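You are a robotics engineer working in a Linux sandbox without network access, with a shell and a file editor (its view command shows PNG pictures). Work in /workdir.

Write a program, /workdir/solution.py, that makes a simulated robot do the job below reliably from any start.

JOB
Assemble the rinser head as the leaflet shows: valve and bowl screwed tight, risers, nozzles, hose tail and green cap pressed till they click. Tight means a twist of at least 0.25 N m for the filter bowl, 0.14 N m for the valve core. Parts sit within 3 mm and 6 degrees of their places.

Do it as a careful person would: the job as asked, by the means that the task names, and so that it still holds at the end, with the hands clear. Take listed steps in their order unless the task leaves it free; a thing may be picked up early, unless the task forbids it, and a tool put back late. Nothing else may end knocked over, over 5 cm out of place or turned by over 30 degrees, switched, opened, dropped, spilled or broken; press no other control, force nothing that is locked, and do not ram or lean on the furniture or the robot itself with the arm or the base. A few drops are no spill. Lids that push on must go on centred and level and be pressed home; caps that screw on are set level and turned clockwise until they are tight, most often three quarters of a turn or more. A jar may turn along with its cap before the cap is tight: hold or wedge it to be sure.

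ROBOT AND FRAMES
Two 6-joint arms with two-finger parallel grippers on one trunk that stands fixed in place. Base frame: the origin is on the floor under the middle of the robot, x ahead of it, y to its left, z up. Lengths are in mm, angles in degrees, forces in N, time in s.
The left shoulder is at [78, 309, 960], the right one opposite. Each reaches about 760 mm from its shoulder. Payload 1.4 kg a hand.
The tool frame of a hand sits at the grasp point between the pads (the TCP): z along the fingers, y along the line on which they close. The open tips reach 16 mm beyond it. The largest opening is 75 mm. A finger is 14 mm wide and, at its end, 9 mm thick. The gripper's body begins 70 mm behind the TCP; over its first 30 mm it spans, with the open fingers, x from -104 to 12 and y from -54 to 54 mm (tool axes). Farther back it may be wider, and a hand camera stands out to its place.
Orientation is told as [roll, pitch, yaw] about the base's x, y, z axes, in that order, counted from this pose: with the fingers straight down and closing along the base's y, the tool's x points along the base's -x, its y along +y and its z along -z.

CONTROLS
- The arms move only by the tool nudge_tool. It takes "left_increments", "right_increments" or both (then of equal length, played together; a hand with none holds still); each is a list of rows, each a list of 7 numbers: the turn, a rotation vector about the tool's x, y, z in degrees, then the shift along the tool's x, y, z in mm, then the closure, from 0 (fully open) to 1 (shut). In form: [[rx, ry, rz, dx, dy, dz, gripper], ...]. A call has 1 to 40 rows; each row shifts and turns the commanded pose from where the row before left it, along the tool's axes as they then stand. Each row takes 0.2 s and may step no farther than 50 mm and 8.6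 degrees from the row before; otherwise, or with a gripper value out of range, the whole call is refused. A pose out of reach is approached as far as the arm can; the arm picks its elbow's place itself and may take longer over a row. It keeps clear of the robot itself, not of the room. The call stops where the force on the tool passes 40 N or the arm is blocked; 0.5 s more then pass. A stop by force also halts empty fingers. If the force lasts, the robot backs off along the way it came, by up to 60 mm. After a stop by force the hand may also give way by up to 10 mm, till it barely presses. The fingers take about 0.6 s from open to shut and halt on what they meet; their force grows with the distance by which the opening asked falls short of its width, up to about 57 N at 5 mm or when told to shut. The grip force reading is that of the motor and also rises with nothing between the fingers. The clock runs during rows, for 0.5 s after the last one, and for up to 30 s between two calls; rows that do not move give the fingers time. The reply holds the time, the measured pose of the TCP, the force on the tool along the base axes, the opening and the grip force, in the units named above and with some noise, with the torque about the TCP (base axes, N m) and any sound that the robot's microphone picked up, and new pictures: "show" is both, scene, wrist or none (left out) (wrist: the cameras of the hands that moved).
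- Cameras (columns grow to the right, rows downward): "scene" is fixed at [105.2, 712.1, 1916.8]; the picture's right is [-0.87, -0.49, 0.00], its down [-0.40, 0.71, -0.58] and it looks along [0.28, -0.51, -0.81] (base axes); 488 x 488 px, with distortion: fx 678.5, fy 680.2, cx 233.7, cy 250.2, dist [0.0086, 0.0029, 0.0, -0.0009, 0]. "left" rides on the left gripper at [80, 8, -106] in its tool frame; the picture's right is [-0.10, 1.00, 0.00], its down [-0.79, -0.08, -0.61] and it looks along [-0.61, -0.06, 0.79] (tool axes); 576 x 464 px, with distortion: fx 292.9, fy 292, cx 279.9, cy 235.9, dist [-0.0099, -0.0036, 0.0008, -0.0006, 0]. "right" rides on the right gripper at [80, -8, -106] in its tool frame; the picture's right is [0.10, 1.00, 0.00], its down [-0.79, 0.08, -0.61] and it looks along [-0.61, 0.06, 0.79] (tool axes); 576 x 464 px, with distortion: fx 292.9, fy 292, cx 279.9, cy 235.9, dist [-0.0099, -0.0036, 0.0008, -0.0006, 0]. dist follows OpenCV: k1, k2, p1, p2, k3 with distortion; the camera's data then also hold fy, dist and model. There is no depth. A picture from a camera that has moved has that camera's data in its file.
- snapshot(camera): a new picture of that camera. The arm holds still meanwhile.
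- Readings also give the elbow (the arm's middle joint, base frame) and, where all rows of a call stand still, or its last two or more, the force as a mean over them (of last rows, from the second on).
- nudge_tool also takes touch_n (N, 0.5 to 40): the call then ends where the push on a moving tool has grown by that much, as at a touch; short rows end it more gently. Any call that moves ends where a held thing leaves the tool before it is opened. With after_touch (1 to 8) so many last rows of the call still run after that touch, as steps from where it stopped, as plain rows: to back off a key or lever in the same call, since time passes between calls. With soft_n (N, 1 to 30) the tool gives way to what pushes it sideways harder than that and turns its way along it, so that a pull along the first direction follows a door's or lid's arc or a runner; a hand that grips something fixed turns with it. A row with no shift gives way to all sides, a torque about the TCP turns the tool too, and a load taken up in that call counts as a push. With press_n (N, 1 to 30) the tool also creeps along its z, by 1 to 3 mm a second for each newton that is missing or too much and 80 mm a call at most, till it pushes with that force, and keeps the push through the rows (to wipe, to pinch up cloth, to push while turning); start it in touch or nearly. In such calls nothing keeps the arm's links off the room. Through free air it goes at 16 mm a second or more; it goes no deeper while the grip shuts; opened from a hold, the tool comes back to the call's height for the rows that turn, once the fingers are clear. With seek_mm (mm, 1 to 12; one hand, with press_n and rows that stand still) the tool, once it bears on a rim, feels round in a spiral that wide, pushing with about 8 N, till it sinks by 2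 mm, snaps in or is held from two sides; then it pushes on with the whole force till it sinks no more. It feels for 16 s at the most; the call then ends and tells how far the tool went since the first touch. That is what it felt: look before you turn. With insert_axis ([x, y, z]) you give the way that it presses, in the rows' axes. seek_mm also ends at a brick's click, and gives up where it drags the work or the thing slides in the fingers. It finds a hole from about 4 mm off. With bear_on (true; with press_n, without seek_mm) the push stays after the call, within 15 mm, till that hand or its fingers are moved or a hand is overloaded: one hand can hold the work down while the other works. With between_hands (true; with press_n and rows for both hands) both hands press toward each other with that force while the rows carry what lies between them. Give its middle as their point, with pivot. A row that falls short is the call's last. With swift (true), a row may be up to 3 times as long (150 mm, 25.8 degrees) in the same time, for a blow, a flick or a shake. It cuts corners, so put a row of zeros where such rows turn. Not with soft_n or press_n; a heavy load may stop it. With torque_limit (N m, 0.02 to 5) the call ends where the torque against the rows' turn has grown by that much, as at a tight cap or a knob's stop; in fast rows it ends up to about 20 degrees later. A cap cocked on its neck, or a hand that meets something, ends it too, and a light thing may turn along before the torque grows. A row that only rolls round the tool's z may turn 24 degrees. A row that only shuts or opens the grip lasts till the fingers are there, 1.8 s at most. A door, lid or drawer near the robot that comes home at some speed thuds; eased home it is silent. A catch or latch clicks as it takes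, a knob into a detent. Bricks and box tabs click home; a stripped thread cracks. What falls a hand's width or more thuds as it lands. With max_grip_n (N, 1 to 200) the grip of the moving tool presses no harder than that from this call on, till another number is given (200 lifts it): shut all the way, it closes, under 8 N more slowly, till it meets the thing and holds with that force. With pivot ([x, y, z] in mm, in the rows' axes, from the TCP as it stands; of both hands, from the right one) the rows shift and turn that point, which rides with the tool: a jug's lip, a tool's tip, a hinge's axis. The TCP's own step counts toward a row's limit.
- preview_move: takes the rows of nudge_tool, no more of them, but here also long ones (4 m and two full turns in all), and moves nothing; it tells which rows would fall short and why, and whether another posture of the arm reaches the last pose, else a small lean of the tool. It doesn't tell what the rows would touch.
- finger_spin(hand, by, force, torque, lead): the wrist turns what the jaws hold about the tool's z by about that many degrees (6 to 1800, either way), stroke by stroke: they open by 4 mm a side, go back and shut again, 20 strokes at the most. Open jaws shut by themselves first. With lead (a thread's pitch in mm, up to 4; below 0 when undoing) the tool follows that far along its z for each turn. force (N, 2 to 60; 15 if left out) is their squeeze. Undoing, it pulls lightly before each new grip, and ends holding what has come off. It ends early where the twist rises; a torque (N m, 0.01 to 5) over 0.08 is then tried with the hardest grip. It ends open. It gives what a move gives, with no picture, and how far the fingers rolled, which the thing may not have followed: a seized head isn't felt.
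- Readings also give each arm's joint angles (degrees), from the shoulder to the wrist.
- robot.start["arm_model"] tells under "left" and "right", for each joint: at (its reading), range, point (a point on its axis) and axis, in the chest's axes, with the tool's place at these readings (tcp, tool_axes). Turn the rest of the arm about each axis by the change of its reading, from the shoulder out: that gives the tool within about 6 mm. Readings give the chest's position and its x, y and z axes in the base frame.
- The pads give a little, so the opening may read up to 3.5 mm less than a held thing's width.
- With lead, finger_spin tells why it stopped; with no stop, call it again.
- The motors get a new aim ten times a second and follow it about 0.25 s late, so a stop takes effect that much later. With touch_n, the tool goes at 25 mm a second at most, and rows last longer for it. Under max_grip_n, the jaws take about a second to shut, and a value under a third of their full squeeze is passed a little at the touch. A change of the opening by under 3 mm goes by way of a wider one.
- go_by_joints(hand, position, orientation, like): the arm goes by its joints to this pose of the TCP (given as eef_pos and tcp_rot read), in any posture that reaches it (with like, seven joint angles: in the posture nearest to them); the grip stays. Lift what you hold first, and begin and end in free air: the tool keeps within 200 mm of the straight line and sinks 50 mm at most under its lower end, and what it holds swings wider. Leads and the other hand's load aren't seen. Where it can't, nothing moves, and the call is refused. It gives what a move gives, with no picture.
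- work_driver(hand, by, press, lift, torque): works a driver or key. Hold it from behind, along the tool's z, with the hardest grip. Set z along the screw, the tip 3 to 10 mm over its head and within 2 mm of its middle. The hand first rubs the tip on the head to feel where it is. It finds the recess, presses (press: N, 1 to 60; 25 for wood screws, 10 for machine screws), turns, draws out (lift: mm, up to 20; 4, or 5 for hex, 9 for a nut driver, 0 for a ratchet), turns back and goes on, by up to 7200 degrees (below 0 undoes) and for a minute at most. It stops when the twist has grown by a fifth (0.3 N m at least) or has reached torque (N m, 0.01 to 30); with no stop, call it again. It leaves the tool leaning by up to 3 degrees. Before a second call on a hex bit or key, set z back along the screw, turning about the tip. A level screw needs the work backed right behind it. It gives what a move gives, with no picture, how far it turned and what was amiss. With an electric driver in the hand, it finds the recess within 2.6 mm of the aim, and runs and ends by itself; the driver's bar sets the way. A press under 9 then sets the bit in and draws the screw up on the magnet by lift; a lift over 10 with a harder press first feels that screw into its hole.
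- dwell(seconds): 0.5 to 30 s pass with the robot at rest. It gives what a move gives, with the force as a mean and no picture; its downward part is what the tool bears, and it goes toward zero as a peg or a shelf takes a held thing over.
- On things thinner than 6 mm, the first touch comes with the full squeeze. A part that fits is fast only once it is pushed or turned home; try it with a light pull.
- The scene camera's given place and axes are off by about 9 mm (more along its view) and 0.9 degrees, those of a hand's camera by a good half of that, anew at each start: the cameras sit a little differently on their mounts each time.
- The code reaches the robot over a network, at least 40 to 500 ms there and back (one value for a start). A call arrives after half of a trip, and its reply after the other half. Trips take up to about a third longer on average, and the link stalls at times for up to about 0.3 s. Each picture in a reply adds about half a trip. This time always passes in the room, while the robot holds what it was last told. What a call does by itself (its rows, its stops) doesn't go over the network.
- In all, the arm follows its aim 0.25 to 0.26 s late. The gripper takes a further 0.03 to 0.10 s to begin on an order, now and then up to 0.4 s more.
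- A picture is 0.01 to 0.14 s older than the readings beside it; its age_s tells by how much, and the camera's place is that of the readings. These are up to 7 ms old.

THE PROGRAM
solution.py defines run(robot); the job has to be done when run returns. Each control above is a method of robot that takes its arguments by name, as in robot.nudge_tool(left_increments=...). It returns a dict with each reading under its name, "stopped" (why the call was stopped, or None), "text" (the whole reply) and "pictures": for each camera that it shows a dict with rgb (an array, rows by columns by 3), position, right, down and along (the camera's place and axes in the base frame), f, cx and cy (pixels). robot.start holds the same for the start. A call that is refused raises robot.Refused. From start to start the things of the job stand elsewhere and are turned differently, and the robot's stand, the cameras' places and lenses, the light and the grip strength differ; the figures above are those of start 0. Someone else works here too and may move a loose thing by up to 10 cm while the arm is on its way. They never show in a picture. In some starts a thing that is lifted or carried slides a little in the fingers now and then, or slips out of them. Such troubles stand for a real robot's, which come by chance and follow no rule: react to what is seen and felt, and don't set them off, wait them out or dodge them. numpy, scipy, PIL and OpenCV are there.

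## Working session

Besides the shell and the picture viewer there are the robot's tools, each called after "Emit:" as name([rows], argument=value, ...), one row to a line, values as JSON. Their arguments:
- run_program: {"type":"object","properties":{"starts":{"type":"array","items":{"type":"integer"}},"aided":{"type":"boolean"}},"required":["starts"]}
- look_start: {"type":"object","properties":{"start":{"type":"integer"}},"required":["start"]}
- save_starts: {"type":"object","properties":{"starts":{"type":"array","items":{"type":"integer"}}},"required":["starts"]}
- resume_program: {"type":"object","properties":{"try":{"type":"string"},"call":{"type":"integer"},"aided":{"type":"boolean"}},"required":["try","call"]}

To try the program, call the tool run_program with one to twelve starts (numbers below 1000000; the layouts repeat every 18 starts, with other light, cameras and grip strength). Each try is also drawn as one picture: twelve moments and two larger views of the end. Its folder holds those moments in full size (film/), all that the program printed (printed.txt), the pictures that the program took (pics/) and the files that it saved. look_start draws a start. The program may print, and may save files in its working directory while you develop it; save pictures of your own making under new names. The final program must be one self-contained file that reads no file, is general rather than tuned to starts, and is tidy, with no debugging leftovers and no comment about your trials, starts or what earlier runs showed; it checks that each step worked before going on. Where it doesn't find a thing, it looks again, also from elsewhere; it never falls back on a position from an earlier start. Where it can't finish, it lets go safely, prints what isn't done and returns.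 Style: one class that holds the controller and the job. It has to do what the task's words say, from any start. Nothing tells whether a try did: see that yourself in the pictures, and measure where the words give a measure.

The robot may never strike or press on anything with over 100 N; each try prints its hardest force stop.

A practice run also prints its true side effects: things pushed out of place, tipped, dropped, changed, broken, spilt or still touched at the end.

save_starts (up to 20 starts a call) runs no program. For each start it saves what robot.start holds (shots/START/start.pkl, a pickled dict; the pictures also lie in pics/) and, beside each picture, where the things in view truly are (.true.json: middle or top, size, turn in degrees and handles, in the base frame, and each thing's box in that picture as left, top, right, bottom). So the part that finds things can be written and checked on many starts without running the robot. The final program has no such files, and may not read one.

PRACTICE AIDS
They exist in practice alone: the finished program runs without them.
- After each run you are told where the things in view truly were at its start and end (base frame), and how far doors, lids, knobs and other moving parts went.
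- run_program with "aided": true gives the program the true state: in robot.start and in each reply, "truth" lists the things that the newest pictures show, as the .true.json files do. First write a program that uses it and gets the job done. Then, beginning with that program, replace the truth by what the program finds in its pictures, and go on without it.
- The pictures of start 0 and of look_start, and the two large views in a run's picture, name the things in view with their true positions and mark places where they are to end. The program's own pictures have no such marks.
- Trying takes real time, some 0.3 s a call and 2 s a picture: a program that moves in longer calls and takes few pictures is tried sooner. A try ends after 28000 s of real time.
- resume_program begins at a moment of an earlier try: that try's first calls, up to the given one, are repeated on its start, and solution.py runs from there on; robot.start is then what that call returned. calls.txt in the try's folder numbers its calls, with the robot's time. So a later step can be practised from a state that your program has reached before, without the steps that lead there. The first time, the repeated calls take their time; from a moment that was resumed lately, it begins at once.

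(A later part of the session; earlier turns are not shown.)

View /workdir/v/all0.png

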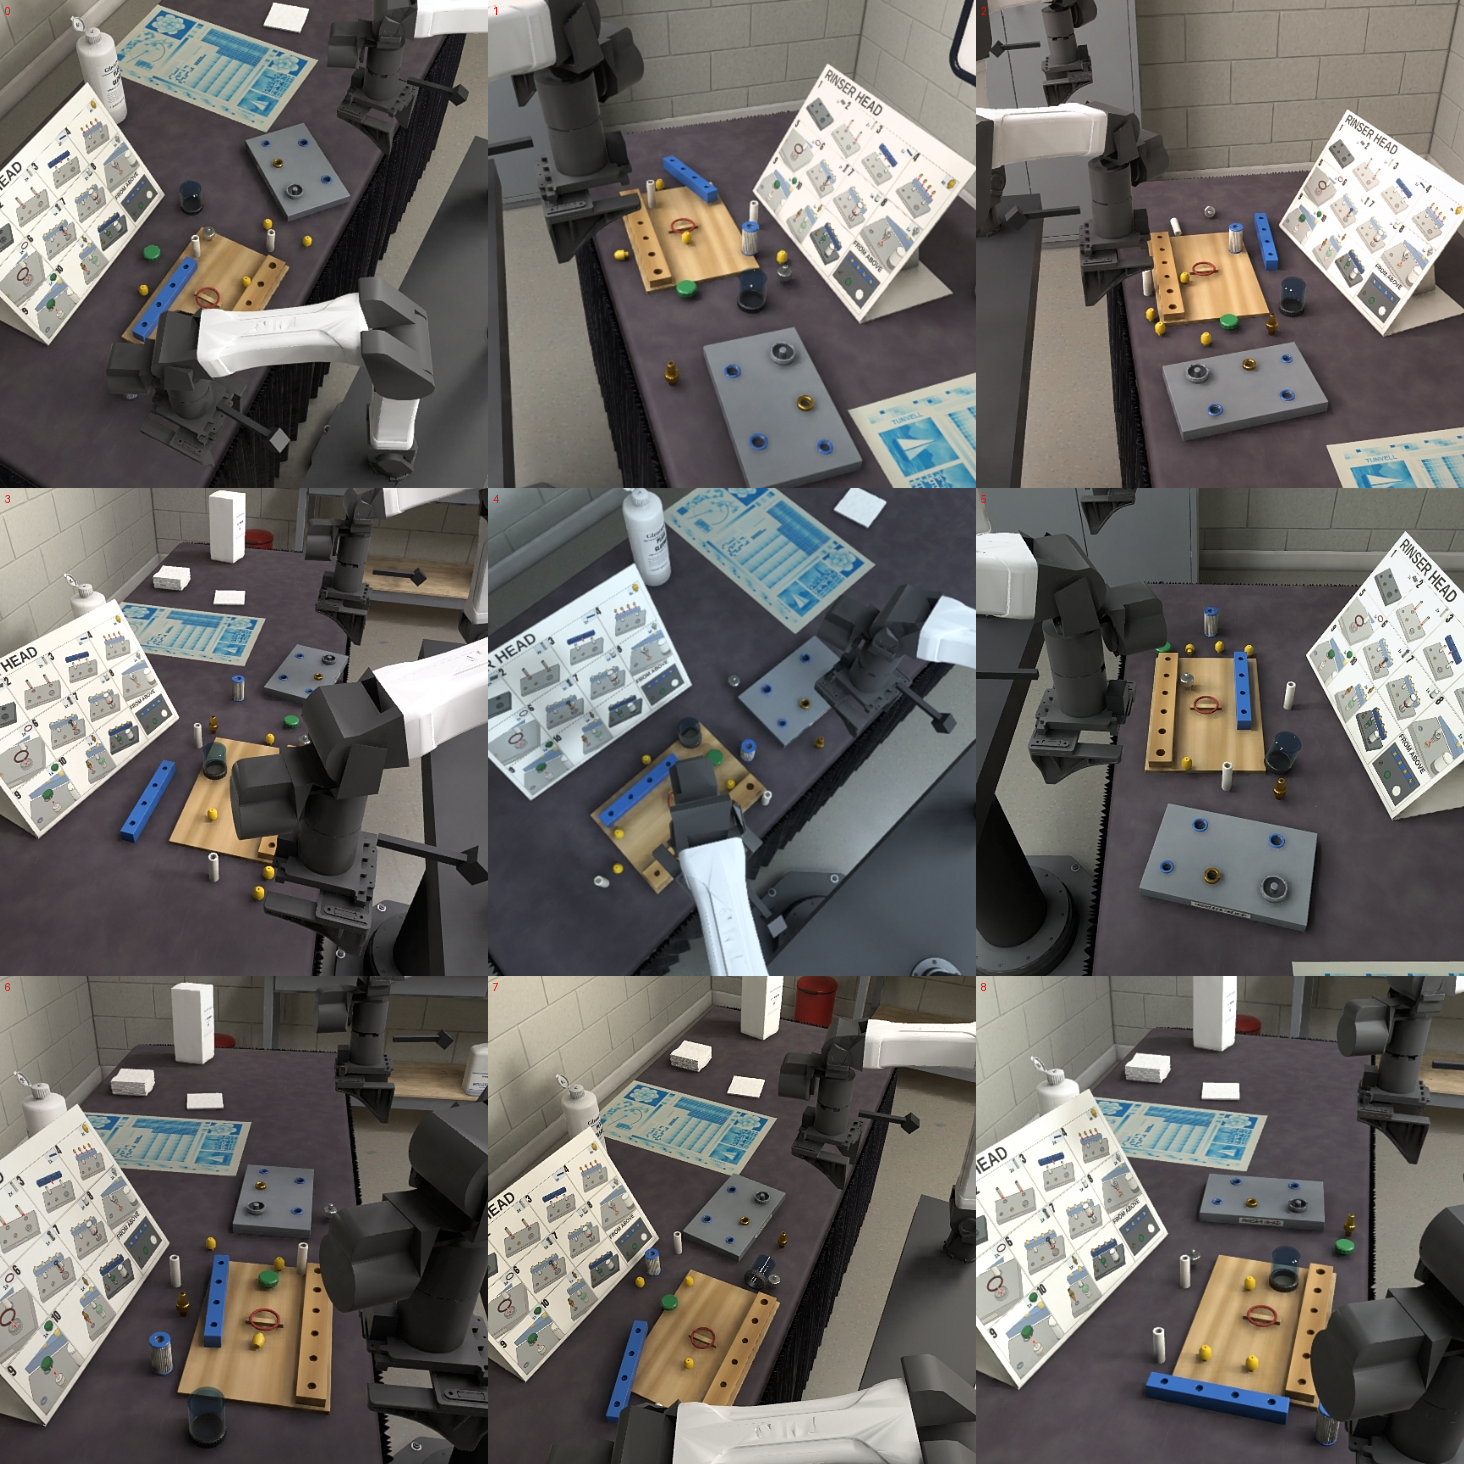

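View /workdir/v/all1.png

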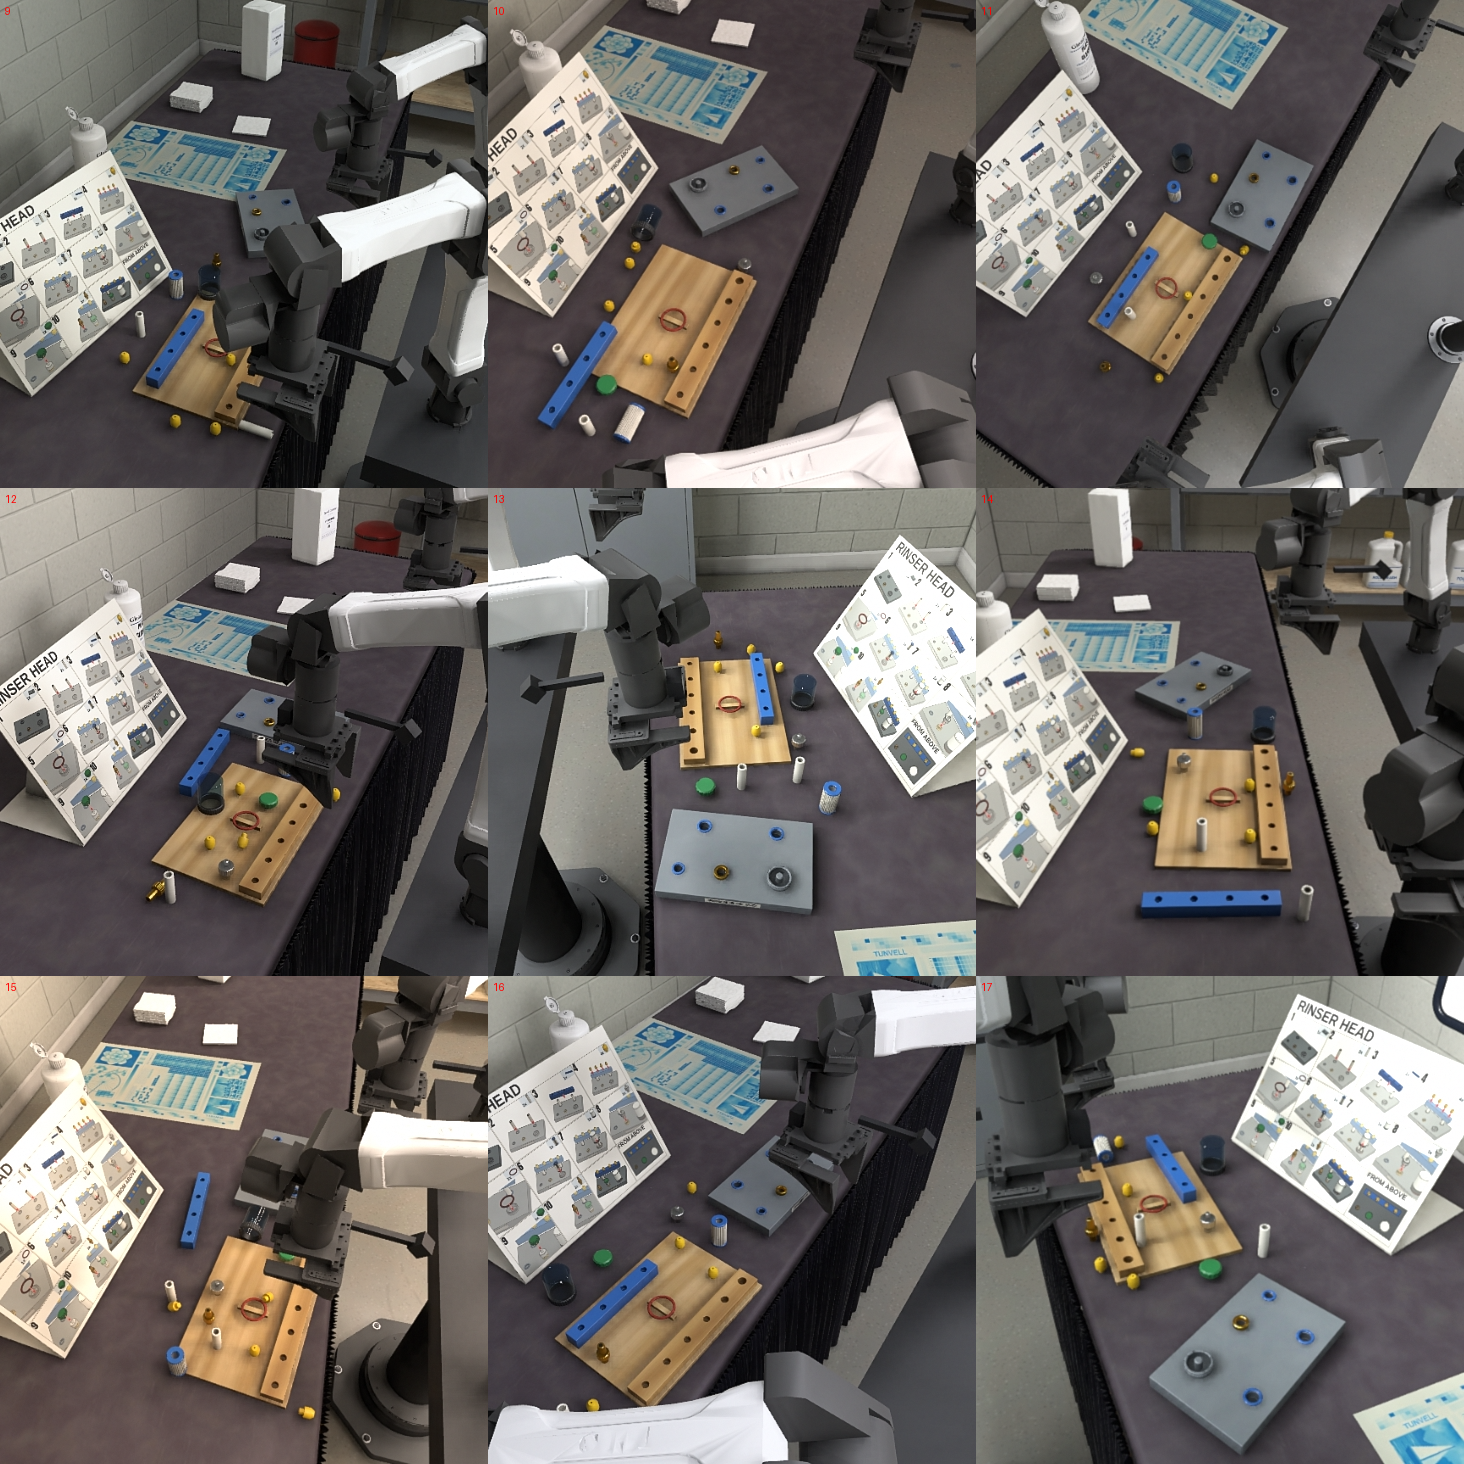

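```bash
cd /workdir; cat > solution.py <<'E'
import numpy as np, pickle, time
from scipy.spatial.transform import Rotation as Rot
R0=np.diag([-1.,1,-1])
def rot(rpy): return Rot.from_euler('xyz',rpy,degrees=True).as_matrix()@R0
def run(robot):
    st=robot.start
    print([a for a in dir(robot) if not a.startswith('_')])
    cmd={h:[np.array(st[h+'_eef_pos']),rot(st[h+'_tcp_rot'])] for h in('left','right')}
    log=[]
    def go(h,p,rpy,g=0,show=None):
        p0,Ra=cmd[h]; Rb=rot(rpy); p=np.array(p,float)
        rv=Rot.from_matrix(Ra.T@Rb).as_rotvec(degrees=True)
        n=int(max(np.ceil(np.linalg.norm(p-p0)/30),np.ceil(np.linalg.norm(rv)/6),1))
        rows=[];R=Ra
        for i in range(n):
            rows.append([*(rv/n),*(R.T@(p-p0)/n),g]); R=R@Rot.from_rotvec(rv/n,degrees=True).as_matrix()
        rows+= [[0,0,0,0,0,0,g]]*2
        rows=[[float(x) for x in r] for r in rows]
        kw={h+'_increments':rows}
        if show: kw['show']=show
        t=time.time()
        r=robot.nudge_tool(**kw)
        cmd[h]=[p,Rb]
        print('->',h,p,rpy,'got',r[h+'_eef_pos'],r[h+'_tcp_rot'],r[h+'_ft_force'],r['stopped'],r['time_s'],round(time.time()-t,2))
        log.append(r)
        return r
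    r=go('left',[450,250,1000],[0,0,0],show='wrist'); print(r['text'])
    r=go('left',[560,220,950],[0,-30,0],show='wrist')
    r=go('left',[640,260,930],[0,-30,0],show='wrist')
    r=go('left',[640,120,930],[0,-30,0],show='wrist')
    r=go('left',[680,260,840],[0,-30,0],show='wrist')
    r=go('left',[680,120,840],[0,-30,0],show='wrist')
    r=go('left',[500,140,900],[0,0,0],show='wrist')
    r=go('left',[490,140,840],[0,0,0],show='wrist')
    r=go('left',[454,352,840],[0,0,0],show='wrist')
    r=go('right',[489,-247,900],[0,0,0],show='wrist')
    r=go('right',[489,-247,830],[0,0,0],show='wrist')
    r=go('right',[489,-247,830],[0,0,0],g=1,show='both')
    print(r['text']); print(r.get('truth'))
    pickle.dump(log,open('log.pkl','wb'))
E
```

```text
(no output)
```

Emit:
run_program(starts=[0], aided=true)

```text
start 0: the program ran to its end; ended at 25 s after 12 calls; force stops 0; side effects: none; picture: runs/002_start0/film.png
truly, at the start (base frame, mm): rinser manifold middle [489.0, -247.0, 760.0], turned 141.0 degrees; bowl seal middle [490.0, 140.0, 759.0], turned -90.0 degrees; filter cartridge middle [517.0, 373.0, 770.0], turned 96.0 degrees; spray bar middle [560.0, 182.0, 762.0], turned -90.0 degrees; filter bowl middle [645.0, -52.0, 772.0], turned 45.0 degrees; hose tail middle [454.0, 352.0, 763.0], turned 88.0 degrees; valve core middle [564.0, 11.0, 769.0], turned 35.0 degrees; valve cap middle [648.0, 102.0, 750.0], turned 176.0 degrees; riser pipe middle [566.0, 58.0, 779.0], turned -80.0 degrees; riser pipe middle [442.0, -35.0, 770.0], turned -158.0 degrees; spray nozzle middle [441.0, 73.0, 762.0], turned -9.0 degrees; spray nozzle middle [613.0, 185.0, 753.0], turned -125.0 degrees; spray nozzle middle [473.0, -81.0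, 753.0], turned -157.0 degrees; spray nozzle middle [380.0, -82.0, 753.0], turned -130.0 degrees; rinser parts board middle [490.0, 140.0, 753.0], turned -90.0 degrees
truly, at the end (base frame, mm): rinser manifold middle [489.0, -247.0, 760.0], turned 141.0 degrees; bowl seal middle [490.0, 140.0, 759.0], turned -90.0 degrees; filter cartridge middle [517.0, 373.0, 770.0], turned 96.0 degrees; spray bar middle [560.0, 182.0, 762.0], turned -90.0 degrees; filter bowl middle [645.0, -52.0, 772.0], turned 45.0 degrees; hose tail middle [454.0, 352.0, 763.0], turned 88.0 degrees; valve core middle [564.0, 11.0, 769.0], turned 35.0 degrees; valve cap middle [648.0, 102.0, 750.0], turned 176.0 degrees; riser pipe middle [566.0, 58.0, 779.0], turned -80.0 degrees; riser pipe middle [442.0, -35.0, 770.0], turned -158.0 degrees; spray nozzle middle [613.0, 185.0, 753.0], turned -125.0 degrees; spray nozzle middle [473.0, -81.0, 753.0], turned -157.0 degrees; spray nozzle middle [380.0, -82.0, 753.0], turned -130.0 degrees; rinser parts board middle [490.0, 140.0, 753.0], turned -90.0 degrees; leaflet middle [806.0, 163.0, 873.0], turned -89.0 degrees; large printing plate middle [856.0, -475.0, 740.0], turned -90.0 degrees
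7, 64.8, 89.9, 6.6]
right_elbow: [285.7, -271.7, 1122.1]
right joints allow a turn about the tool's z of: [110.0, -130.0]
chest position: [0.1, -0.0, 960.0]
chest axes: [[1.0, 0.0, 0.0], [0.0, 1.0, 0.0], [0.0, 0.0, 1.0]]
[{'name': 'rinser manifold', 'centre': [489.0, -247.0, 760.0], 'size': [240.0, 150.0, 40.0], 'yaw': 141.0, 'tilt': 0, 'foot_top_z': [740.0, 780.0]}, {'name': 'bowl seal', 'centre': [490.0, 140.0, 759.0], 'size': [48.0, 48.0, 4.0], 'yaw': -90.0, 'tilt': 0, 'foot_top_z': [757.0, 761.0]}, {'name': 'filter cartridge', 'centre': [517.0, 373.0, 770.0], 'size': [30.0, 30.0, 60.0], 'yaw': 96.0, 'tilt': 0, 'foot_top_z': [740.0, 800.0]}, {'name': 'spray bar', 'centre': [560.0, 182.0, 762.0], 'size': [196.0, 26.0, 26.0], 'yaw': -90.0, 'tilt': 0, 'foot_top_z': [749.0, 775.0]}, {'name': 'filter bowl', 'centre': [645.0, -52.0, 772.0], 'size': [49.0, 49.0, 64.0], 'yaw': 45.0, 'tilt': 0, 'foot_top_z': [740.0, 804.0]}, {'name': 'hose tail', 'centre': [454.0, 352.0, 763.0], 'size': [20.0, 20.0, 46.0], 'yaw': 88.0, 'tilt': 0, 'foot_top_z': [740.0, 786.0]}, {'name': 'valve core', 'centre': [564.0, 11.0, 769.0], 'size': [25.0, 25.0, 40.0], 'yaw': 35.0, 'tilt': 0, 'foot_top_z': [749.0, 789.0]}, {'name': 'valve cap', 'centre': [648.0, 102.0, 750.0], 'size': [34.0, 34.0, 21.0], 'yaw': 176.0, 'tilt': 0, 'foot_top_z': [740.0, 761.0]}, {'name': 'riser pipe', 'centre': [566.0, 58.0, 779.0], 'size': [16.0, 16.0, 60.0], 'yaw': -80.0, 'tilt': 0, 'foot_top_z': [749.0, 809.0]}, {'name': 'riser pipe', 'centre': [442.0, -35.0, 770.0], 'size': [16.0, 16.0, 60.0], 'yaw': -158.0, 'tilt': 0, 'foot_top_z': [740.0, 800.0]}, {'name': 'spray nozzle', 'centre': [613.0, 185.0, 753.0], 'size': [18.0, 18.0, 25.0], 'yaw': -125.0, 'tilt': 0, 'foot_top_z': [740.0, 765.0]}, {'name': 'spray nozzle', 'centre':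 [473.0, -81.0, 753.0], 'size': [18.0, 18.0, 25.0], 'yaw': -157.0, 'tilt': 0, 'foot_top_z': [740.0, 765.0]}, {'name': 'spray nozzle', 'centre': [380.0, -82.0, 753.0], 'size': [18.0, 18.0, 25.0], 'yaw': -130.0, 'tilt': 0, 'foot_top_z': [740.0, 765.0]}, {'name': 'rinser parts board', 'centre': [490.0, 140.0, 753.0], 'size': [300.0, 210.0, 26.0], 'yaw': -90.0, 'tilt': 0, 'foot_top_z': [740.0, 766.0]}, {'name': 'leaflet', 'centre': [806.0, 163.0, 873.0], 'size': [420.0, 193.0, 265.0], 'yaw': -89.0, 'tilt': 0, 'foot_top_z': [740.0, 1005.0]}, {'name': 'large printing plate', 'centre': [856.0, -475.0, 740.0], 'size': [294.0, 495.0, 1.0], 'yaw': -90.0, 'tilt': 0, 'foot_top_z': [740.0, 741.0]}]
```

```bash
cd /workdir; ls runs/002_start0 runs/002_start0/*/; head -c 4500 runs/002_start0/printed.txt; cat runs/002_start0/calls.txt | cut -c1-150 | head -5
```

```text
runs/002_start0:
calls.txt
film
film.png
log.pkl
pics
printed.txt
solution.py

runs/002_start0/film/:
00_0s.png
01_0s.png
02_6s.png
03_6s.png
04_12s.png
05_12s.png
06_19s.png
07_19s.png
08_24s.png
09_24s.png
10_25s.png
11_25s.png

runs/002_start0/pics/:
000_left.json
000_left.png
000_right.json
000_right.png
000_scene.json
000_scene.png
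001_left.json
001_left.png
002_left.json
002_left.png
003_left.json
003_left.png
005_left.json
005_left.png
006_left.json
006_left.png
007_left.json
007_left.png
009_left.json
009_left.png
010_left.json
010_left.png
011_left.json
011_left.png
013_right.json
013_right.png
014_right.json
014_right.png
015_right.json
015_right.png
015_scene.json
015_scene.png
['Refused', 'start']
-> left [ 450.  250. 1000.] [0, 0, 0] got [423.4, 279.2, 996.1] [0.0, -0.7, 0.0] [-3.6, 0.2, -2.5] None 2.2 2.45
time_s: 2.2
left_eef_pos: [423.4, 279.2, 996.1]
left_tcp_rot: [0.0, -0.7, 0.0]
left_ft_force: [-3.6, 0.2, -2.5]
left_wrist_torque: [0.0, -0.04, -0.01]
left_finger_gap: 75.0
left_finger_force: 0.2
left_joint angles: [2.9, 31.5, 0.0, 60.4, 87.3, 90.0, 2.9]
left_elbow: [217.2, 289.8, 1183.4]
left hand out of reach, approached as far as the arm can: row 8 (row 8: joint 4 at its end (1 is at the shoulder); short by 10.0 mm and 0.0 degrees)
right_eef_pos: [276.6, -186.5, 1021.2]
right_tcp_rot: [0.7, -0.2, 0.1]
right_ft_force: [0.4, -0.7, -0.3]
right_wrist_torque: [0.01, 0.02, 0.0]
right_finger_gap: 74.8
right_finger_force: 0.0
right_joint angles: [23.2, 2.8, 0.0, 92.3, 84.4, 89.5, 23.1]
right_elbow: [88.8, -287.7, 1223.2]
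left joints allow a turn about the tool's z of: [120.0, -120.0]
chest position: [0.1, -0.0, 960.0]
chest axes: [[1.0, 0.0, 0.0], [0.0, 1.0, 0.0], [0.0, 0.0, 1.0]]
-> left [560. 220. 950.] [0, -30, 0] got [535.6, 247.8, 942.1] [-0.1, -29.4, 0.0] [2.6, -0.2, 1.0] None 4.2 2.14
-> left [640. 260. 930.] [0, -30, 0] got [614.1, 285.8, 929.9] [0.2, -30.7, 0.2] [-3.3, 0.3, -0.8] None 6.0 1.87
-> left [640. 120. 930.] [0, -30, 0] got [613.4, 147.0, 926.3] [-0.3, -30.6, -0.2] [-3.8, 0.6, -0.5] None 8.0 2.42
-> left [680. 260. 840.] [0, -30, 0] got [651.0, 287.4, 837.4] [0.1, -29.9, 0.5] [-4.2, 0.4, -0.7] None 10.2 2.17
-> left [680. 120. 840.] [0, -30, 0] got [648.8, 166.8, 827.7] [0.0, -29.3, -0.4] [-0.3, -0.7, -0.4] None 11.8 2.03
-> left [500. 140. 900.] [0, 0, 0] got [473.6, 188.2, 886.0] [0.2, -0.2, -0.2] [4.3, -0.7, -0.4] None 14.2 2.68
-> left [490. 140. 840.] [0, 0, 0] got [463.3, 189.8, 829.7] [0.2, -0.2, -0.1] [2.6, -1.2, -0.5] None 15.8 1.99
-> left [454. 352. 840.] [0, 0, 0] got [425.6, 399.5, 828.9] [0.1, 0.4, 0.4] [1.1, -0.4, 0.1] None 18.4 3.35
-> right [ 489. -247.  900.] [0, 0, 0] got [488.7, -244.6, 902.4] [0.2, -0.6, -0.2] [-3.3, 0.0, -0.5] None 21.2 2.97
-> right [ 489. -247.  830.] [0, 0, 0] got [492.4, -244.5, 838.3] [0.3, -1.1, -0.2] [0.5, 0.4, 1.0] None 22.9 2.0
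-> right [ 489. -247.  830.] [0, 0, 0] got [491.3, -245.1, 835.2] [0.1, -0.7, 0.0] [-0.9, 0.4, 0.2] None 24.5 2.41
time_s: 24.5
left_eef_pos: [425.6, 399.5, 829.1]
left_tcp_rot: [0.1, 0.4, 0.3]
left_ft_force: [0.6, 0.2, -0.1]
left_mean force: [1.16, 0.0, -0.1]
left_wrist_torque: [0.01, -0.02, 0.06]
left_finger_gap: 75.0
left_finger_force: 0.1
left_joint angles: [-13.6, 39.8, 0.0, 85.8, 54.7, 90.2, -13.3]
left_elbow: [244.6, 344.3, 1161.2]
right_eef_pos: [491.3, -245.1, 835.2]
right_tcp_rot: [0.1, -0.7, 0.0]
right_ft_force: [-0.9, 0.4, 0.2]
right_mean force: [-0.98, 0.0, 0.51]
right_wrist_torque: [0.03, 0.02, -0.03]
right_finger_gap: 0.1
right_finger_force: 43.4
right_joint angles: [6.6, 51.8, 0.0, 62.7, 64.8, 89.9, 6.6]
right_elbow: [285.7, -271.7, 1122.1]
right joints allow a turn about the tool's z of: [110.0, -130.0]
chest position: [0.1, -0.0, 960.0]
chest axes: [[1.0, 0.0, 0.0], [0.0, 1.0, 0.0], [0.0, 0.0, 1.0]]
[{'name': 'rinser manifold', 'centre': [489.0, -247.0, 760.0], 'size': [240.0, 150.0, 40.0], 'yaw': 141.0, 'tilt': 0, 'foot_top_z': [740.0, 780.0]}, {'name': 'bowl seal', 'centre': [490.0, 140.0, 759.0], 'size': [48.0, 48.0, 4.0], 'yaw': -90.0, 'tilt': 0, 'foot_top_z': [757.0, 761.0]}, {'name': 'filter cartridge', 'centre': [517.0, 373.0, 770.0], 'size': [30.0, 30.0, 60.0], 'yaw': 96.0, 'tilt': 0, 'foot_top_z': [740.0, 800.0]}, {'name': 'spray bar', 'centre': [560.0, 182.0, 762.0], 'size': [196.0, 26.0, 26.0], 'yaw': -90.0, 'tilt': 0, 'foot_top_z': [749.0, 775.0]}, {'name': 'filter bowl', 'centre': [645.0, -52.0, 772.0], 'size': [49.0, 49.0, 64.0], 'yaw': 45.0, 'tilt': 0, 'foot_top_z': [740.0, 804.0]}, {'name': 'hose tail', 'centre': [454.0, 352.0, 763.0], 'size': [20.0, 20.0, 46.0], 'yaw': 88.0, 'tilt': 0, 'foot_top_z': [740.0, 786.0]}, {'name': 'valve core',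 'centre': [564.0, 11.0, 769.0], 'size': [25.0, 25.0, 40.0], 'yaw': 35.0, 'tilt': 0, 'foot_top_z': [749.0, 789.0]}, {'name': 'valve cap', 'centre': [648.0, 102.0, 750.0], 'size': [34.0, 34.0, 21.0], 'yaw': 176.0, 'tilt': 0, 'foot_top_z': [740.0, 761.0]}, {'name': 'riser pipe', 'centre': [566.0, 58.0, 779.0], 'size': [16.0, 16.0, 60.0], 'yaw': -80.0, 'tilt': 0, 'foot_top_z': [749.0, 809.0]}, {'name': 'riser pipe', 'centre': [442.0, -35.0, 770.0], 'size': [16.0, 16.0, 60.0], 'yaw': -158.0, 'tilt': 0, 'foot_top_z': [740.0, 800.0]}, {'na1 2.2 s nudge_tool
2 4.2 s nudge_tool
3 6.0 s nudge_tool
4 8.0 s nudge_tool
5 10.2 s nudge_tool
```

```bash
cd /workdir; python3 -c "
from PIL import Image, ImageDraw
W=Image.new('RGB',(576*3,464*2))
for i,n in enumerate(['002_left','003_left','005_left','006_left','007_left','009_left']):
    im=Image.open(f'runs/002_start0/pics/{n}.png').convert('RGB').rotate(180)
    W.paste(im,(576*(i%3),464*(i//3)))
W.save('v/a.png')
"
```

```text
(no output)
```

View /workdir/v/a.png

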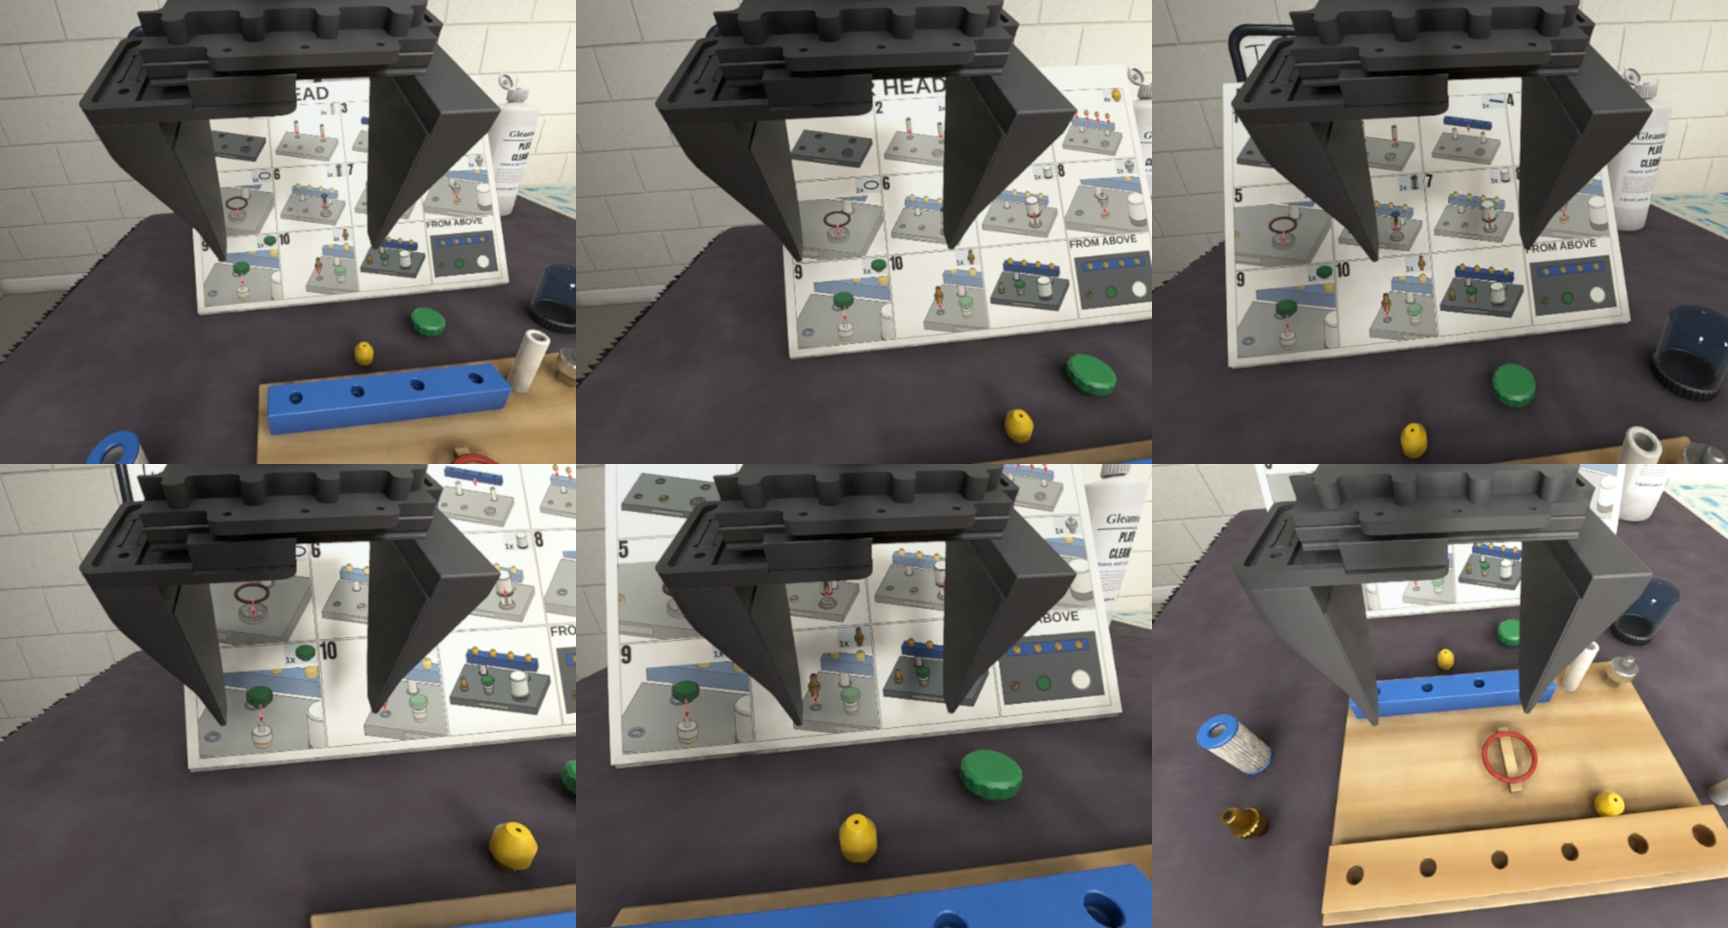

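```bash
mkdir -p /workdir/dev; cd /workdir; cat > dev/kin.py <<'E'
import numpy as np
from scipy.spatial.transform import Rotation as Rot
R0=np.diag([-1.,1,-1])
def rot(rpy): return Rot.from_euler('xyz',rpy,degrees=True).as_matrix()@R0
def rpy(R): return Rot.from_matrix(R@R0).as_euler('xyz',degrees=True)
def rv(v): return Rot.from_rotvec(v,degrees=True).as_matrix()
def logr(R): return Rot.from_matrix(R).as_rotvec(degrees=True)
def unit(v): v=np.asarray(v,float); return v/np.linalg.norm(v)
LO=np.array([-148,-88,2,-88,2,-118.]);HI=np.array([173,118,175,88,178,118.])
L1,L2,L2B,L3,L4,OFF=264.,245.,60.,74.,166.2,44.4
def Ry(a): a=np.radians(a);c,s=np.cos(a),np.sin(a);return np.array([[c,0,s],[0,1,0],[-s,0,c]])
def Rz(a): a=np.radians(a);c,s=np.cos(a),np.sin(a);return np.array([[c,-s,0],[s,c,0],[0,0,1]])
def Rx(a): a=np.radians(a);c,s=np.cos(a),np.sin(a);return np.array([[1,0,0],[0,c,-s],[0,s,c]])
class Arm:
    def __init__(s,hand,st):
        s.h=hand; s.sg=-1 if hand=='left' else 1
        s.c=np.array(st['chest position'],float); s.A=np.array(st['chest axes'],float).T
        s.b=np.array([60.,-300*s.sg,0])
    def fk(s,q):
        R=Rz(s.sg*q[0]); p=s.b+R@[20,0,0]
        R=R@Ry(q[1]); p=p+R@[0,0,L1]
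        R=R@Ry(q[2]); p=p+R@[-L2B,0,L2]
        R=R@Ry(q[3]); p=p+R@[0,0,L3]
        R=R@Rx(s.sg*(q[4]-90))@Rz(s.sg*q[5]); p=p+R@[OFF,0,L4]
        return s.c+s.A@p, s.A@R
    def ik(s,p,R):
        p=s.A.T@(np.asarray(p,float)-s.c)-s.b; R=s.A.T@R
        w=p-R@[OFF,0,L4]
        a=np.degrees(np.arctan2(w[1],w[0])); M=Rz(-a)@R; z=M[:,2]
        t=np.degrees(np.arctan2(z[0],z[2]))%360; q5=np.degrees(np.arcsin(-z[1]))
        N=(Ry(t)@Rx(q5)).T@M; q6=np.degrees(np.arctan2(N[1,0],N[0,0]))
        r=np.hypot(w[0],w[1])-20-L3*np.sin(np.radians(t)); h=w[2]-L3*np.cos(np.radians(t))
        L=np.hypot(L2,L2B); c=(r*r+h*h-L1*L1-L*L)/(2*L1*L)
        if abs(c)>1: return None
        e=np.arccos(c); q2=np.degrees(np.arctan2(r,h)-np.arctan2(L*np.sin(e),L1+L*np.cos(e)))
        q3=np.degrees(e+np.arctan2(L2B,L2))
        return np.array([s.sg*a,q2,q3,t-q2-q3,90+s.sg*q5,s.sg*q6])
    def margin(s,p,R):
        q=s.ik(p,R)
        if q is None: return -99
        return min((q-LO).min(),(HI-q).min(),q[2]-20)
def joints(r,h): return np.delete(np.array(r[h+'_joint angles'],float),2)
E
python3 - <<'E'
import sys; sys.path.insert(0,'/workdir/dev')
from kin import *
import pickle
np.set_printoptions(precision=2,suppress=True,linewidth=200)
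for s in range(18):
    st=pickle.load(open(f'/workdir/shots/{s}/start.pkl','rb'))
    out=[]
    for h in('left','right'):
        a=Arm(h,st); p,R=a.fk(joints(st,h))
        out+=[np.array(st[h+'_eef_pos']),np.array(st[h+'_tcp_rot']).round(),p-st[h+'_eef_pos'],np.abs(logr(R.T@rot(st[h+'_tcp_rot']))).max().round(2)]
    pc=st['pictures']
    print(s,st['chest position'],st['chest axes'][0],*out,pc['left']['f'],pc['left']['rgb'].shape,pc['scene']['f'])
log=pickle.load(open('/workdir/runs/002_start0/log.pkl','rb'))
st=pickle.load(open(f'/workdir/shots/0/start.pkl','rb'))
for r in log:
    h='left'; a=Arm(h,st); p,R=a.fk(joints(r,h))
    print(p-r[h+'_eef_pos'],logr(R.T@rot(r[h+'_tcp_rot'])),a.ik(r[h+'_eef_pos'],rot(r[h+'_tcp_rot']))-joints(r,h))
print(log[-1].keys())
E
```

```text
0 [0.1, -0.0, 960.0] [1.0, -0.0002, 0.0] [282.2 431.3 964. ] [0. 0. 0.] [-0.44  0.33  0.04] 0.07 [ 276.5 -186.4 1021.2] [ 1. -0.  0.] [-0.24 -0.    0.08] 0.09 292.9 (464, 576, 3) 678.5
1 [-0.0, -0.3, 960.1] [1.0, -0.0002, 0.0] [239.2 491.8 963.1] [1. 0. 0.] [-0.26 -0.41  0.05] 0.09 [ 267.7  -70.4 1021.5] [ 1. -1.  0.] [-0.1  -0.29  0.36] 0.08 292.9 (464, 576, 3) 572.2
2 [0.1, 0.1, 960.2] [1.0, 0.0, 0.0] [ 207.1  517.7 1027.1] [1. 0. 0.] [-0.3   0.1   0.36] 0.03 [268.  -53.9 965.6] [ 0. -0.  0.] [-0.55  0.27  0.59] 0.07 292.9 (464, 576, 3) 678.5
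3 [-0.1, 0.1, 960.0] [1.0, -0.0002, 0.0] [283.2 433.3 963.6] [0. 1. 0.] [-0.43  0.32  0.03] 0.02 [ 321.8 -227.8  964.9] [ 0. -0.  0.] [-0.88  0.11  0.  ] 0.1 292.9 (464, 576, 3) 489.4
4 [0.1, -0.1, 960.1] [1.0, -0.0002, 0.0] [307.4 133.5 964. ] [ 0. -0.  0.] [-0.   -0.04  0.38] 0.07 [ 325.2 -223.   964.2] [ 0. -0.  0.] [-0.21 -0.07  0.43] 0.09 292.9 (464, 576, 3) 488.8
5 [0.0, -0.1, 960.0] [1.0, -0.0002, 0.0] [266.6 460.1 964.2] [1. 0. 0.] [-0.09 -0.21  0.22] 0.07 [ 301.6 -142.5  966.1] [ 1. -0.  0.] [ 0.1  -0.01  0.21] 0.1 292.9 (464, 576, 3) 540.5
6 [-0.1, -0.1, 959.9] [1.0, -0.0002, 0.0] [286.4 430.1 963.6] [0. 0. 0.] [-0.54  0.03  0.12] 0.09 [ 316.  -234.9  965.5] [ 1. -0.  0.] [-0.57 -0.1  -0.15] 0.11 292.9 (464, 576, 3) 573.1
7 [0.0, 0.0, 959.9] [1.0, -0.0002, 0.0] [292.8 417.  962.9] [1. 0. 0.] [-0.57 -0.04 -0.21] 0.09 [ 307.4 -246.8 1013.9] [ 0. -0.  0.] [-0.31 -0.23 -0.13] 0.06 292.9 (464, 576, 3) 527.0
8 [0.1, -0.1, 959.9] [1.0, -0.0002, 0.0] [280.5 444.7 963.8] [ 1. -0.  0.] [-0.63 -0.13 -0.32] 0.08 [ 301.5 -141.7  997. ] [ 0. -0.  0.] [-0.19 -0.02  0.21] 0.02 292.9 (464, 576, 3) 641.8
9 [0.0, -0.1, 960.0] [1.0, -0.0002, 0.0] [ 228.7  501.8 1015.7] [1. 0. 0.] [-0.07 -0.16  0.03] 0.08 [269.  -51.9 965.3] [ 0. -0.  0.] [-0.33  0.01  0.47] 0.03 292.9 (464, 576, 3) 663.9
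10 [0.1, -0.0, 960.1] [1.0, -0.0002, 0.0] [264.2 464.3 963.4] [ 1. -0.  0.] [-0.36 -0.11  0.29] 0.09 [ 261.6 -460.5 1001.7] [-1.  0. -0.] [-0.25  0.01  0.28] 0.09 292.9 (464, 576, 3) 571.5
11 [0.0, 0.0, 960.1] [1.0, 0.0, 0.0] [ 231.8  495.5 1023.3] [ 1. -0.  0.] [-0.04  0.32  0.35] 0.1 [ 287.9 -423.9  962.6] [-1.  0. -0.] [-0.07  0.38  0.48] 0.04 292.9 (464, 576, 3) 490.2
12 [-0.1, -0.1, 960.0] [1.0, -0.0002, 0.0] [295.  262.2 964.4] [-0. -0. -0.] [-0.42 -0.01  0.  ] 0.07 [ 295.6 -406.2  961.6] [-0.  0. -0.] [-0.21 -0.34  0.52] 0.1 292.9 (464, 576, 3) 678.5
13 [0.1, -0.1, 960.1] [1.0, -0.0002, 0.0] [ 245.9  488.6 1001.4] [1. 0. 0.] [-0.54 -0.03 -0.2 ] 0.14 [321.6 -87.4 966. ] [-0. -0.  0.] [ 0.16 -0.02  0.16] 0.11 292.9 (464, 576, 3) 515.8
14 [-0.1, 0.1, 960.0] [1.0, -0.0002, 0.0] [259.2 470.2 964.2] [1. 0. 0.] [-0.46  0.44  0.36] 0.09 [ 313.6 -116.4  965.7] [-0. -0.  0.] [-0.45 -0.14  0.11] 0.07 292.9 (464, 576, 3) 580.2
15 [-0.0, 0.0, 960.0] [1.0, -0.0002, 0.0] [350.2 233.3 965.6] [-0.  0. -0.] [-0.34 -0.12 -0.22] 0.09 [258.1 -84.5 993.9] [1. 0. 0.] [-0.18 -0.13 -0.25] 0.11 292.9 (464, 576, 3) 479.1
16 [-0.3, 0.0, 960.0] [1.0, -0.0002, 0.0] [269.8 454.6 962.9] [0. 0. 0.] [-0.64 -0.03  0.32] 0.04 [ 305.6 -132.5 1002.2] [0. 0. 0.] [-0.79  0.11  0.24] 0.06 292.9 (464, 576, 3) 601.1
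17 [0.1, 0.0, 959.9] [1.0, -0.0002, 0.0] [344.9 193.3 965.4] [ 0. -0. -0.] [-0.48 -0.29  0.26] 0.02 [ 265.2  -72.1 1010.7] [ 1. -1.  0.] [-0.41  0.15 -0.13] 0.09 292.9 (464, 576, 3) 587.3
[-0.01  0.07  0.05] [-0.04  0.1  -0.01] [ 0.02  0.12 -0.16  0.14  0.04  0.03]
[-0.05  0.16 -0.26] [-0.04  0.06 -0.04] [ 0.03  0.07 -0.19  0.18  0.05  0.07]
[-0.05 -0.12  0.13] [ 0.02  0.02 -0.04] [-0.03  0.04 -0.06  0.03 -0.04  0.02]
[-0.21 -0.24 -0.06] [-0.02 -0.03 -0.01] [-0.02  0.01 -0.03 -0.02  0.02 -0.02]
[-0.34 -0.3  -0.56] [-0.05  0.02 -0.06] [-0.02  0.18 -0.48  0.32  0.04  0.04]
[-0.53 -0.14 -0.52] [ 0.06 -0.13  0.03] [-0.03 -0.11  0.14 -0.18 -0.05 -0.07]
[-0.58 -0.33 -0.18] [ 0.07 -0.03 -0.11] [-0.09  0.08 -0.19  0.06 -0.06  0.02]
[-0.02  0.33  0.33] [ 0.04  0.07 -0.01] [ 0.02  0.11 -0.1   0.05 -0.06  0.03]
[ 0.08 -0.13  0.16] [ 0.03  0.06 -0.01] [-0.03  0.07 -0.06  0.06 -0.01 -0.01]
[ 0.08 -0.13  0.06] [ 0.03  0.06 -0.01] [-0.03  0.06 -0.07  0.08 -0.01 -0.01]
[ 0.08 -0.13  0.06] [ 0.03  0.06 -0.01] [-0.03  0.06 -0.07  0.08 -0.01 -0.01]
[ 0.08 -0.05 -0.04] [ 0.03  0.06 -0.01] [-0.02  0.05 -0.08  0.1  -0.01 -0.  ]
dict_keys(['stopped', 'text', 'time_s', 'left_eef_pos', 'left_tcp_rot', 'left_ft_force', 'left_mean force', 'left_wrist_torque', 'left_finger_gap', 'left_finger_force', 'left_joint angles', 'left_elbow', 'right_eef_pos', 'right_tcp_rot', 'right_ft_force', 'right_mean force', 'right_wrist_torque', 'right_finger_gap', 'right_finger_force', 'right_joint angles', 'right_elbow', "right joints allow a turn about the tool's z of", 'chest position', 'chest axes', 'truth', 'pictures'])
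```

```bash
cd /workdir; cat > dev/drv.py <<'E'
import pickle, time
from kin import *
np.set_printoptions(precision=1,suppress=True,linewidth=200)
CAM={'left':np.array([80,8,-106.]),'right':np.array([80,-8,-106.])}
def tool(az,tilt,roll=0):
    "fingers leaning by tilt toward azimuth az; roll about the fingers"
    return Rz(az)@Ry(-tilt)@R0@Rz(roll)
class Drv:
    def __init__(s,robot):
        s.r=robot; st=s.last=robot.start
        s.arm={h:Arm(h,st) for h in('left','right')}
        s.cmd={h:[np.array(st[h+'_eef_pos']),rot(st[h+'_tcp_rot'])] for h in s.arm}
        s.g={h:(1 if st[h+'_finger_force']>3 else 1-st[h+'_finger_gap']/75) for h in s.arm}; s.log=[]
    def pose(s,h): return np.array(s.last[h+'_eef_pos']),rot(s.last[h+'_tcp_rot'])
    def rec(s,r,tag=''):
        s.last=r; r['tag']=tag; r['cmd']={h:[a.copy() for a in c] for h,c in s.cmd.items()}; s.log.append(r); return r
    def rows(s,h,path,g):
        p0,Ra=s.cmd[h]; rows=[]
        for p,R in path:
            rows.append([float(x) for x in [*logr(Ra.T@R),*(Ra.T@(p-p0)),g]]); p0,Ra=p,R
        return rows
    def path(s,h,p,R,step=30,astep=6,joint=False):
        p0,Ra=s.cmd[h]; p=np.array(p,float); v=logr(Ra.T@R)
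        if joint:
            a=s.arm[h]; q0=a.ik(p0,Ra); q1=a.ik(p,R); n=1
            while 1:
                P=[a.fk(q0+(q1-q0)*i/n) for i in range(n+1)]
                if all(np.linalg.norm(b[0]-c[0])<step and np.linalg.norm(logr(b[1].T@c[1]))<astep for b,c in zip(P,P[1:])): return P[1:]
                n+=1
        n=int(max(np.ceil(np.linalg.norm(p-p0)/step),np.ceil(np.linalg.norm(v)/astep),1))
        return [(p0+(p-p0)*i/n,Ra@rv(v*i/n)) for i in range(1,n+1)]
    def go(s,h,p,R=None,g=None,step=35,astep=7,joint=False,hold=1,tag='',quiet=False,**kw):
        if R is None: R=s.cmd[h][1]
        if g is not None: s.g[h]=g
        m=s.arm[h].margin(p,R)
        if m<0: print('UNREACHABLE',h,p,rpy(R),s.arm[h].ik(p,R)); return None
        P=s.path(h,p,R,step,astep,joint); P+=[P[-1]]*hold
        while P:
            Q,P=P[:40],P[40:]
            k=dict(kw)
            if P: k.pop('show',None)
            r=s.r.nudge_tool(**{h+'_increments':s.rows(h,Q,s.g[h])},**k); s.cmd[h]=[np.array(Q[-1][0]),Q[-1][1]]
            s.rec(r,tag)
            if r['stopped']: break
        if not quiet: s.say(h,tag)
        if r['stopped']: s.cmd[h]=list(s.pose(h))
        return r
    def say(s,h,tag=''):
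        r=s.last; p,R=s.pose(h); c=s.cmd[h]
        std=('eef_pos','tcp_rot','ft_force','mean force','wrist_torque','finger_gap','finger_force','joint angles','elbow','joints allow','chest ','time_s')
        ex=[l for l in r['text'].split('\n') if not any(k in l[:25] for k in std)]
        print(f"[{len(s.log)}] {r['time_s']} {tag} {h[0]} p={p} e={p-c[0]} er={logr(R@c[1].T)} F={r[h+'_ft_force']} T={r[h+'_wrist_torque']} gap={r[h+'_finger_gap']} gf={r[h+'_finger_force']}",r['stopped'] or '',*ex)
    def save(s): pickle.dump([s.r.start]+s.log,open('log.pkl','wb'))
    def truth(s,name=None):
        for r in s.log[::-1]+[s.r.start]:
            if 'truth' in r: return [t for t in r['truth'] if name is None or t['name']==name]
E
cat > solution.py <<'E'
import sys; sys.path.insert(0,'/workdir/dev')
from drv import *
def run(robot):
    d=Drv(robot); T=robot.start['truth']
    names=NAMES[int(round(robot.start['left_eef_pos'][0]))]
    def view(h,c,dist,tilt,tag,off=25):
        a=d.arm[h]; az=np.degrees(np.arctan2(c[1]-a.b[1],c[0]-a.b[0]))
        R=tool(az,tilt); dirn=unit([-0.25,0,1]); p=np.array(c)-R@(CAM[h]+dirn*dist)
        d.go(h,[*d.cmd[h][0][:2],900],joint=True,quiet=True)
        d.go(h,[p[0],p[1],900],R,joint=True,quiet=True)
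        d.go(h,p,R,show='wrist',tag=tag,hold=3)
    for t in T:
        c=t['centre']
        if t['name'] in names:
            h='left' if c[1]>0 else 'right'
            view(h,c,150,45,t['name'])
            view(h,c,175,15,t['name'])
            d.go(h,[d.cmd[h][0][0],d.cmd[h][0][1],900],quiet=True)
            d.go(h,[350,300 if h=='left' else -300,930],tool(0,0),joint=True,quiet=True)
    d.save()
NAMES={282:['rinser manifold','bowl seal','filter cartridge','hose tail','filter bowl','valve cap','valve core','spray bar'],
       207:['riser pipe','valve core','hose tail'],
       264:['filter bowl','filter cartridge','spray nozzle']}
E
```

```text
(no output)
```

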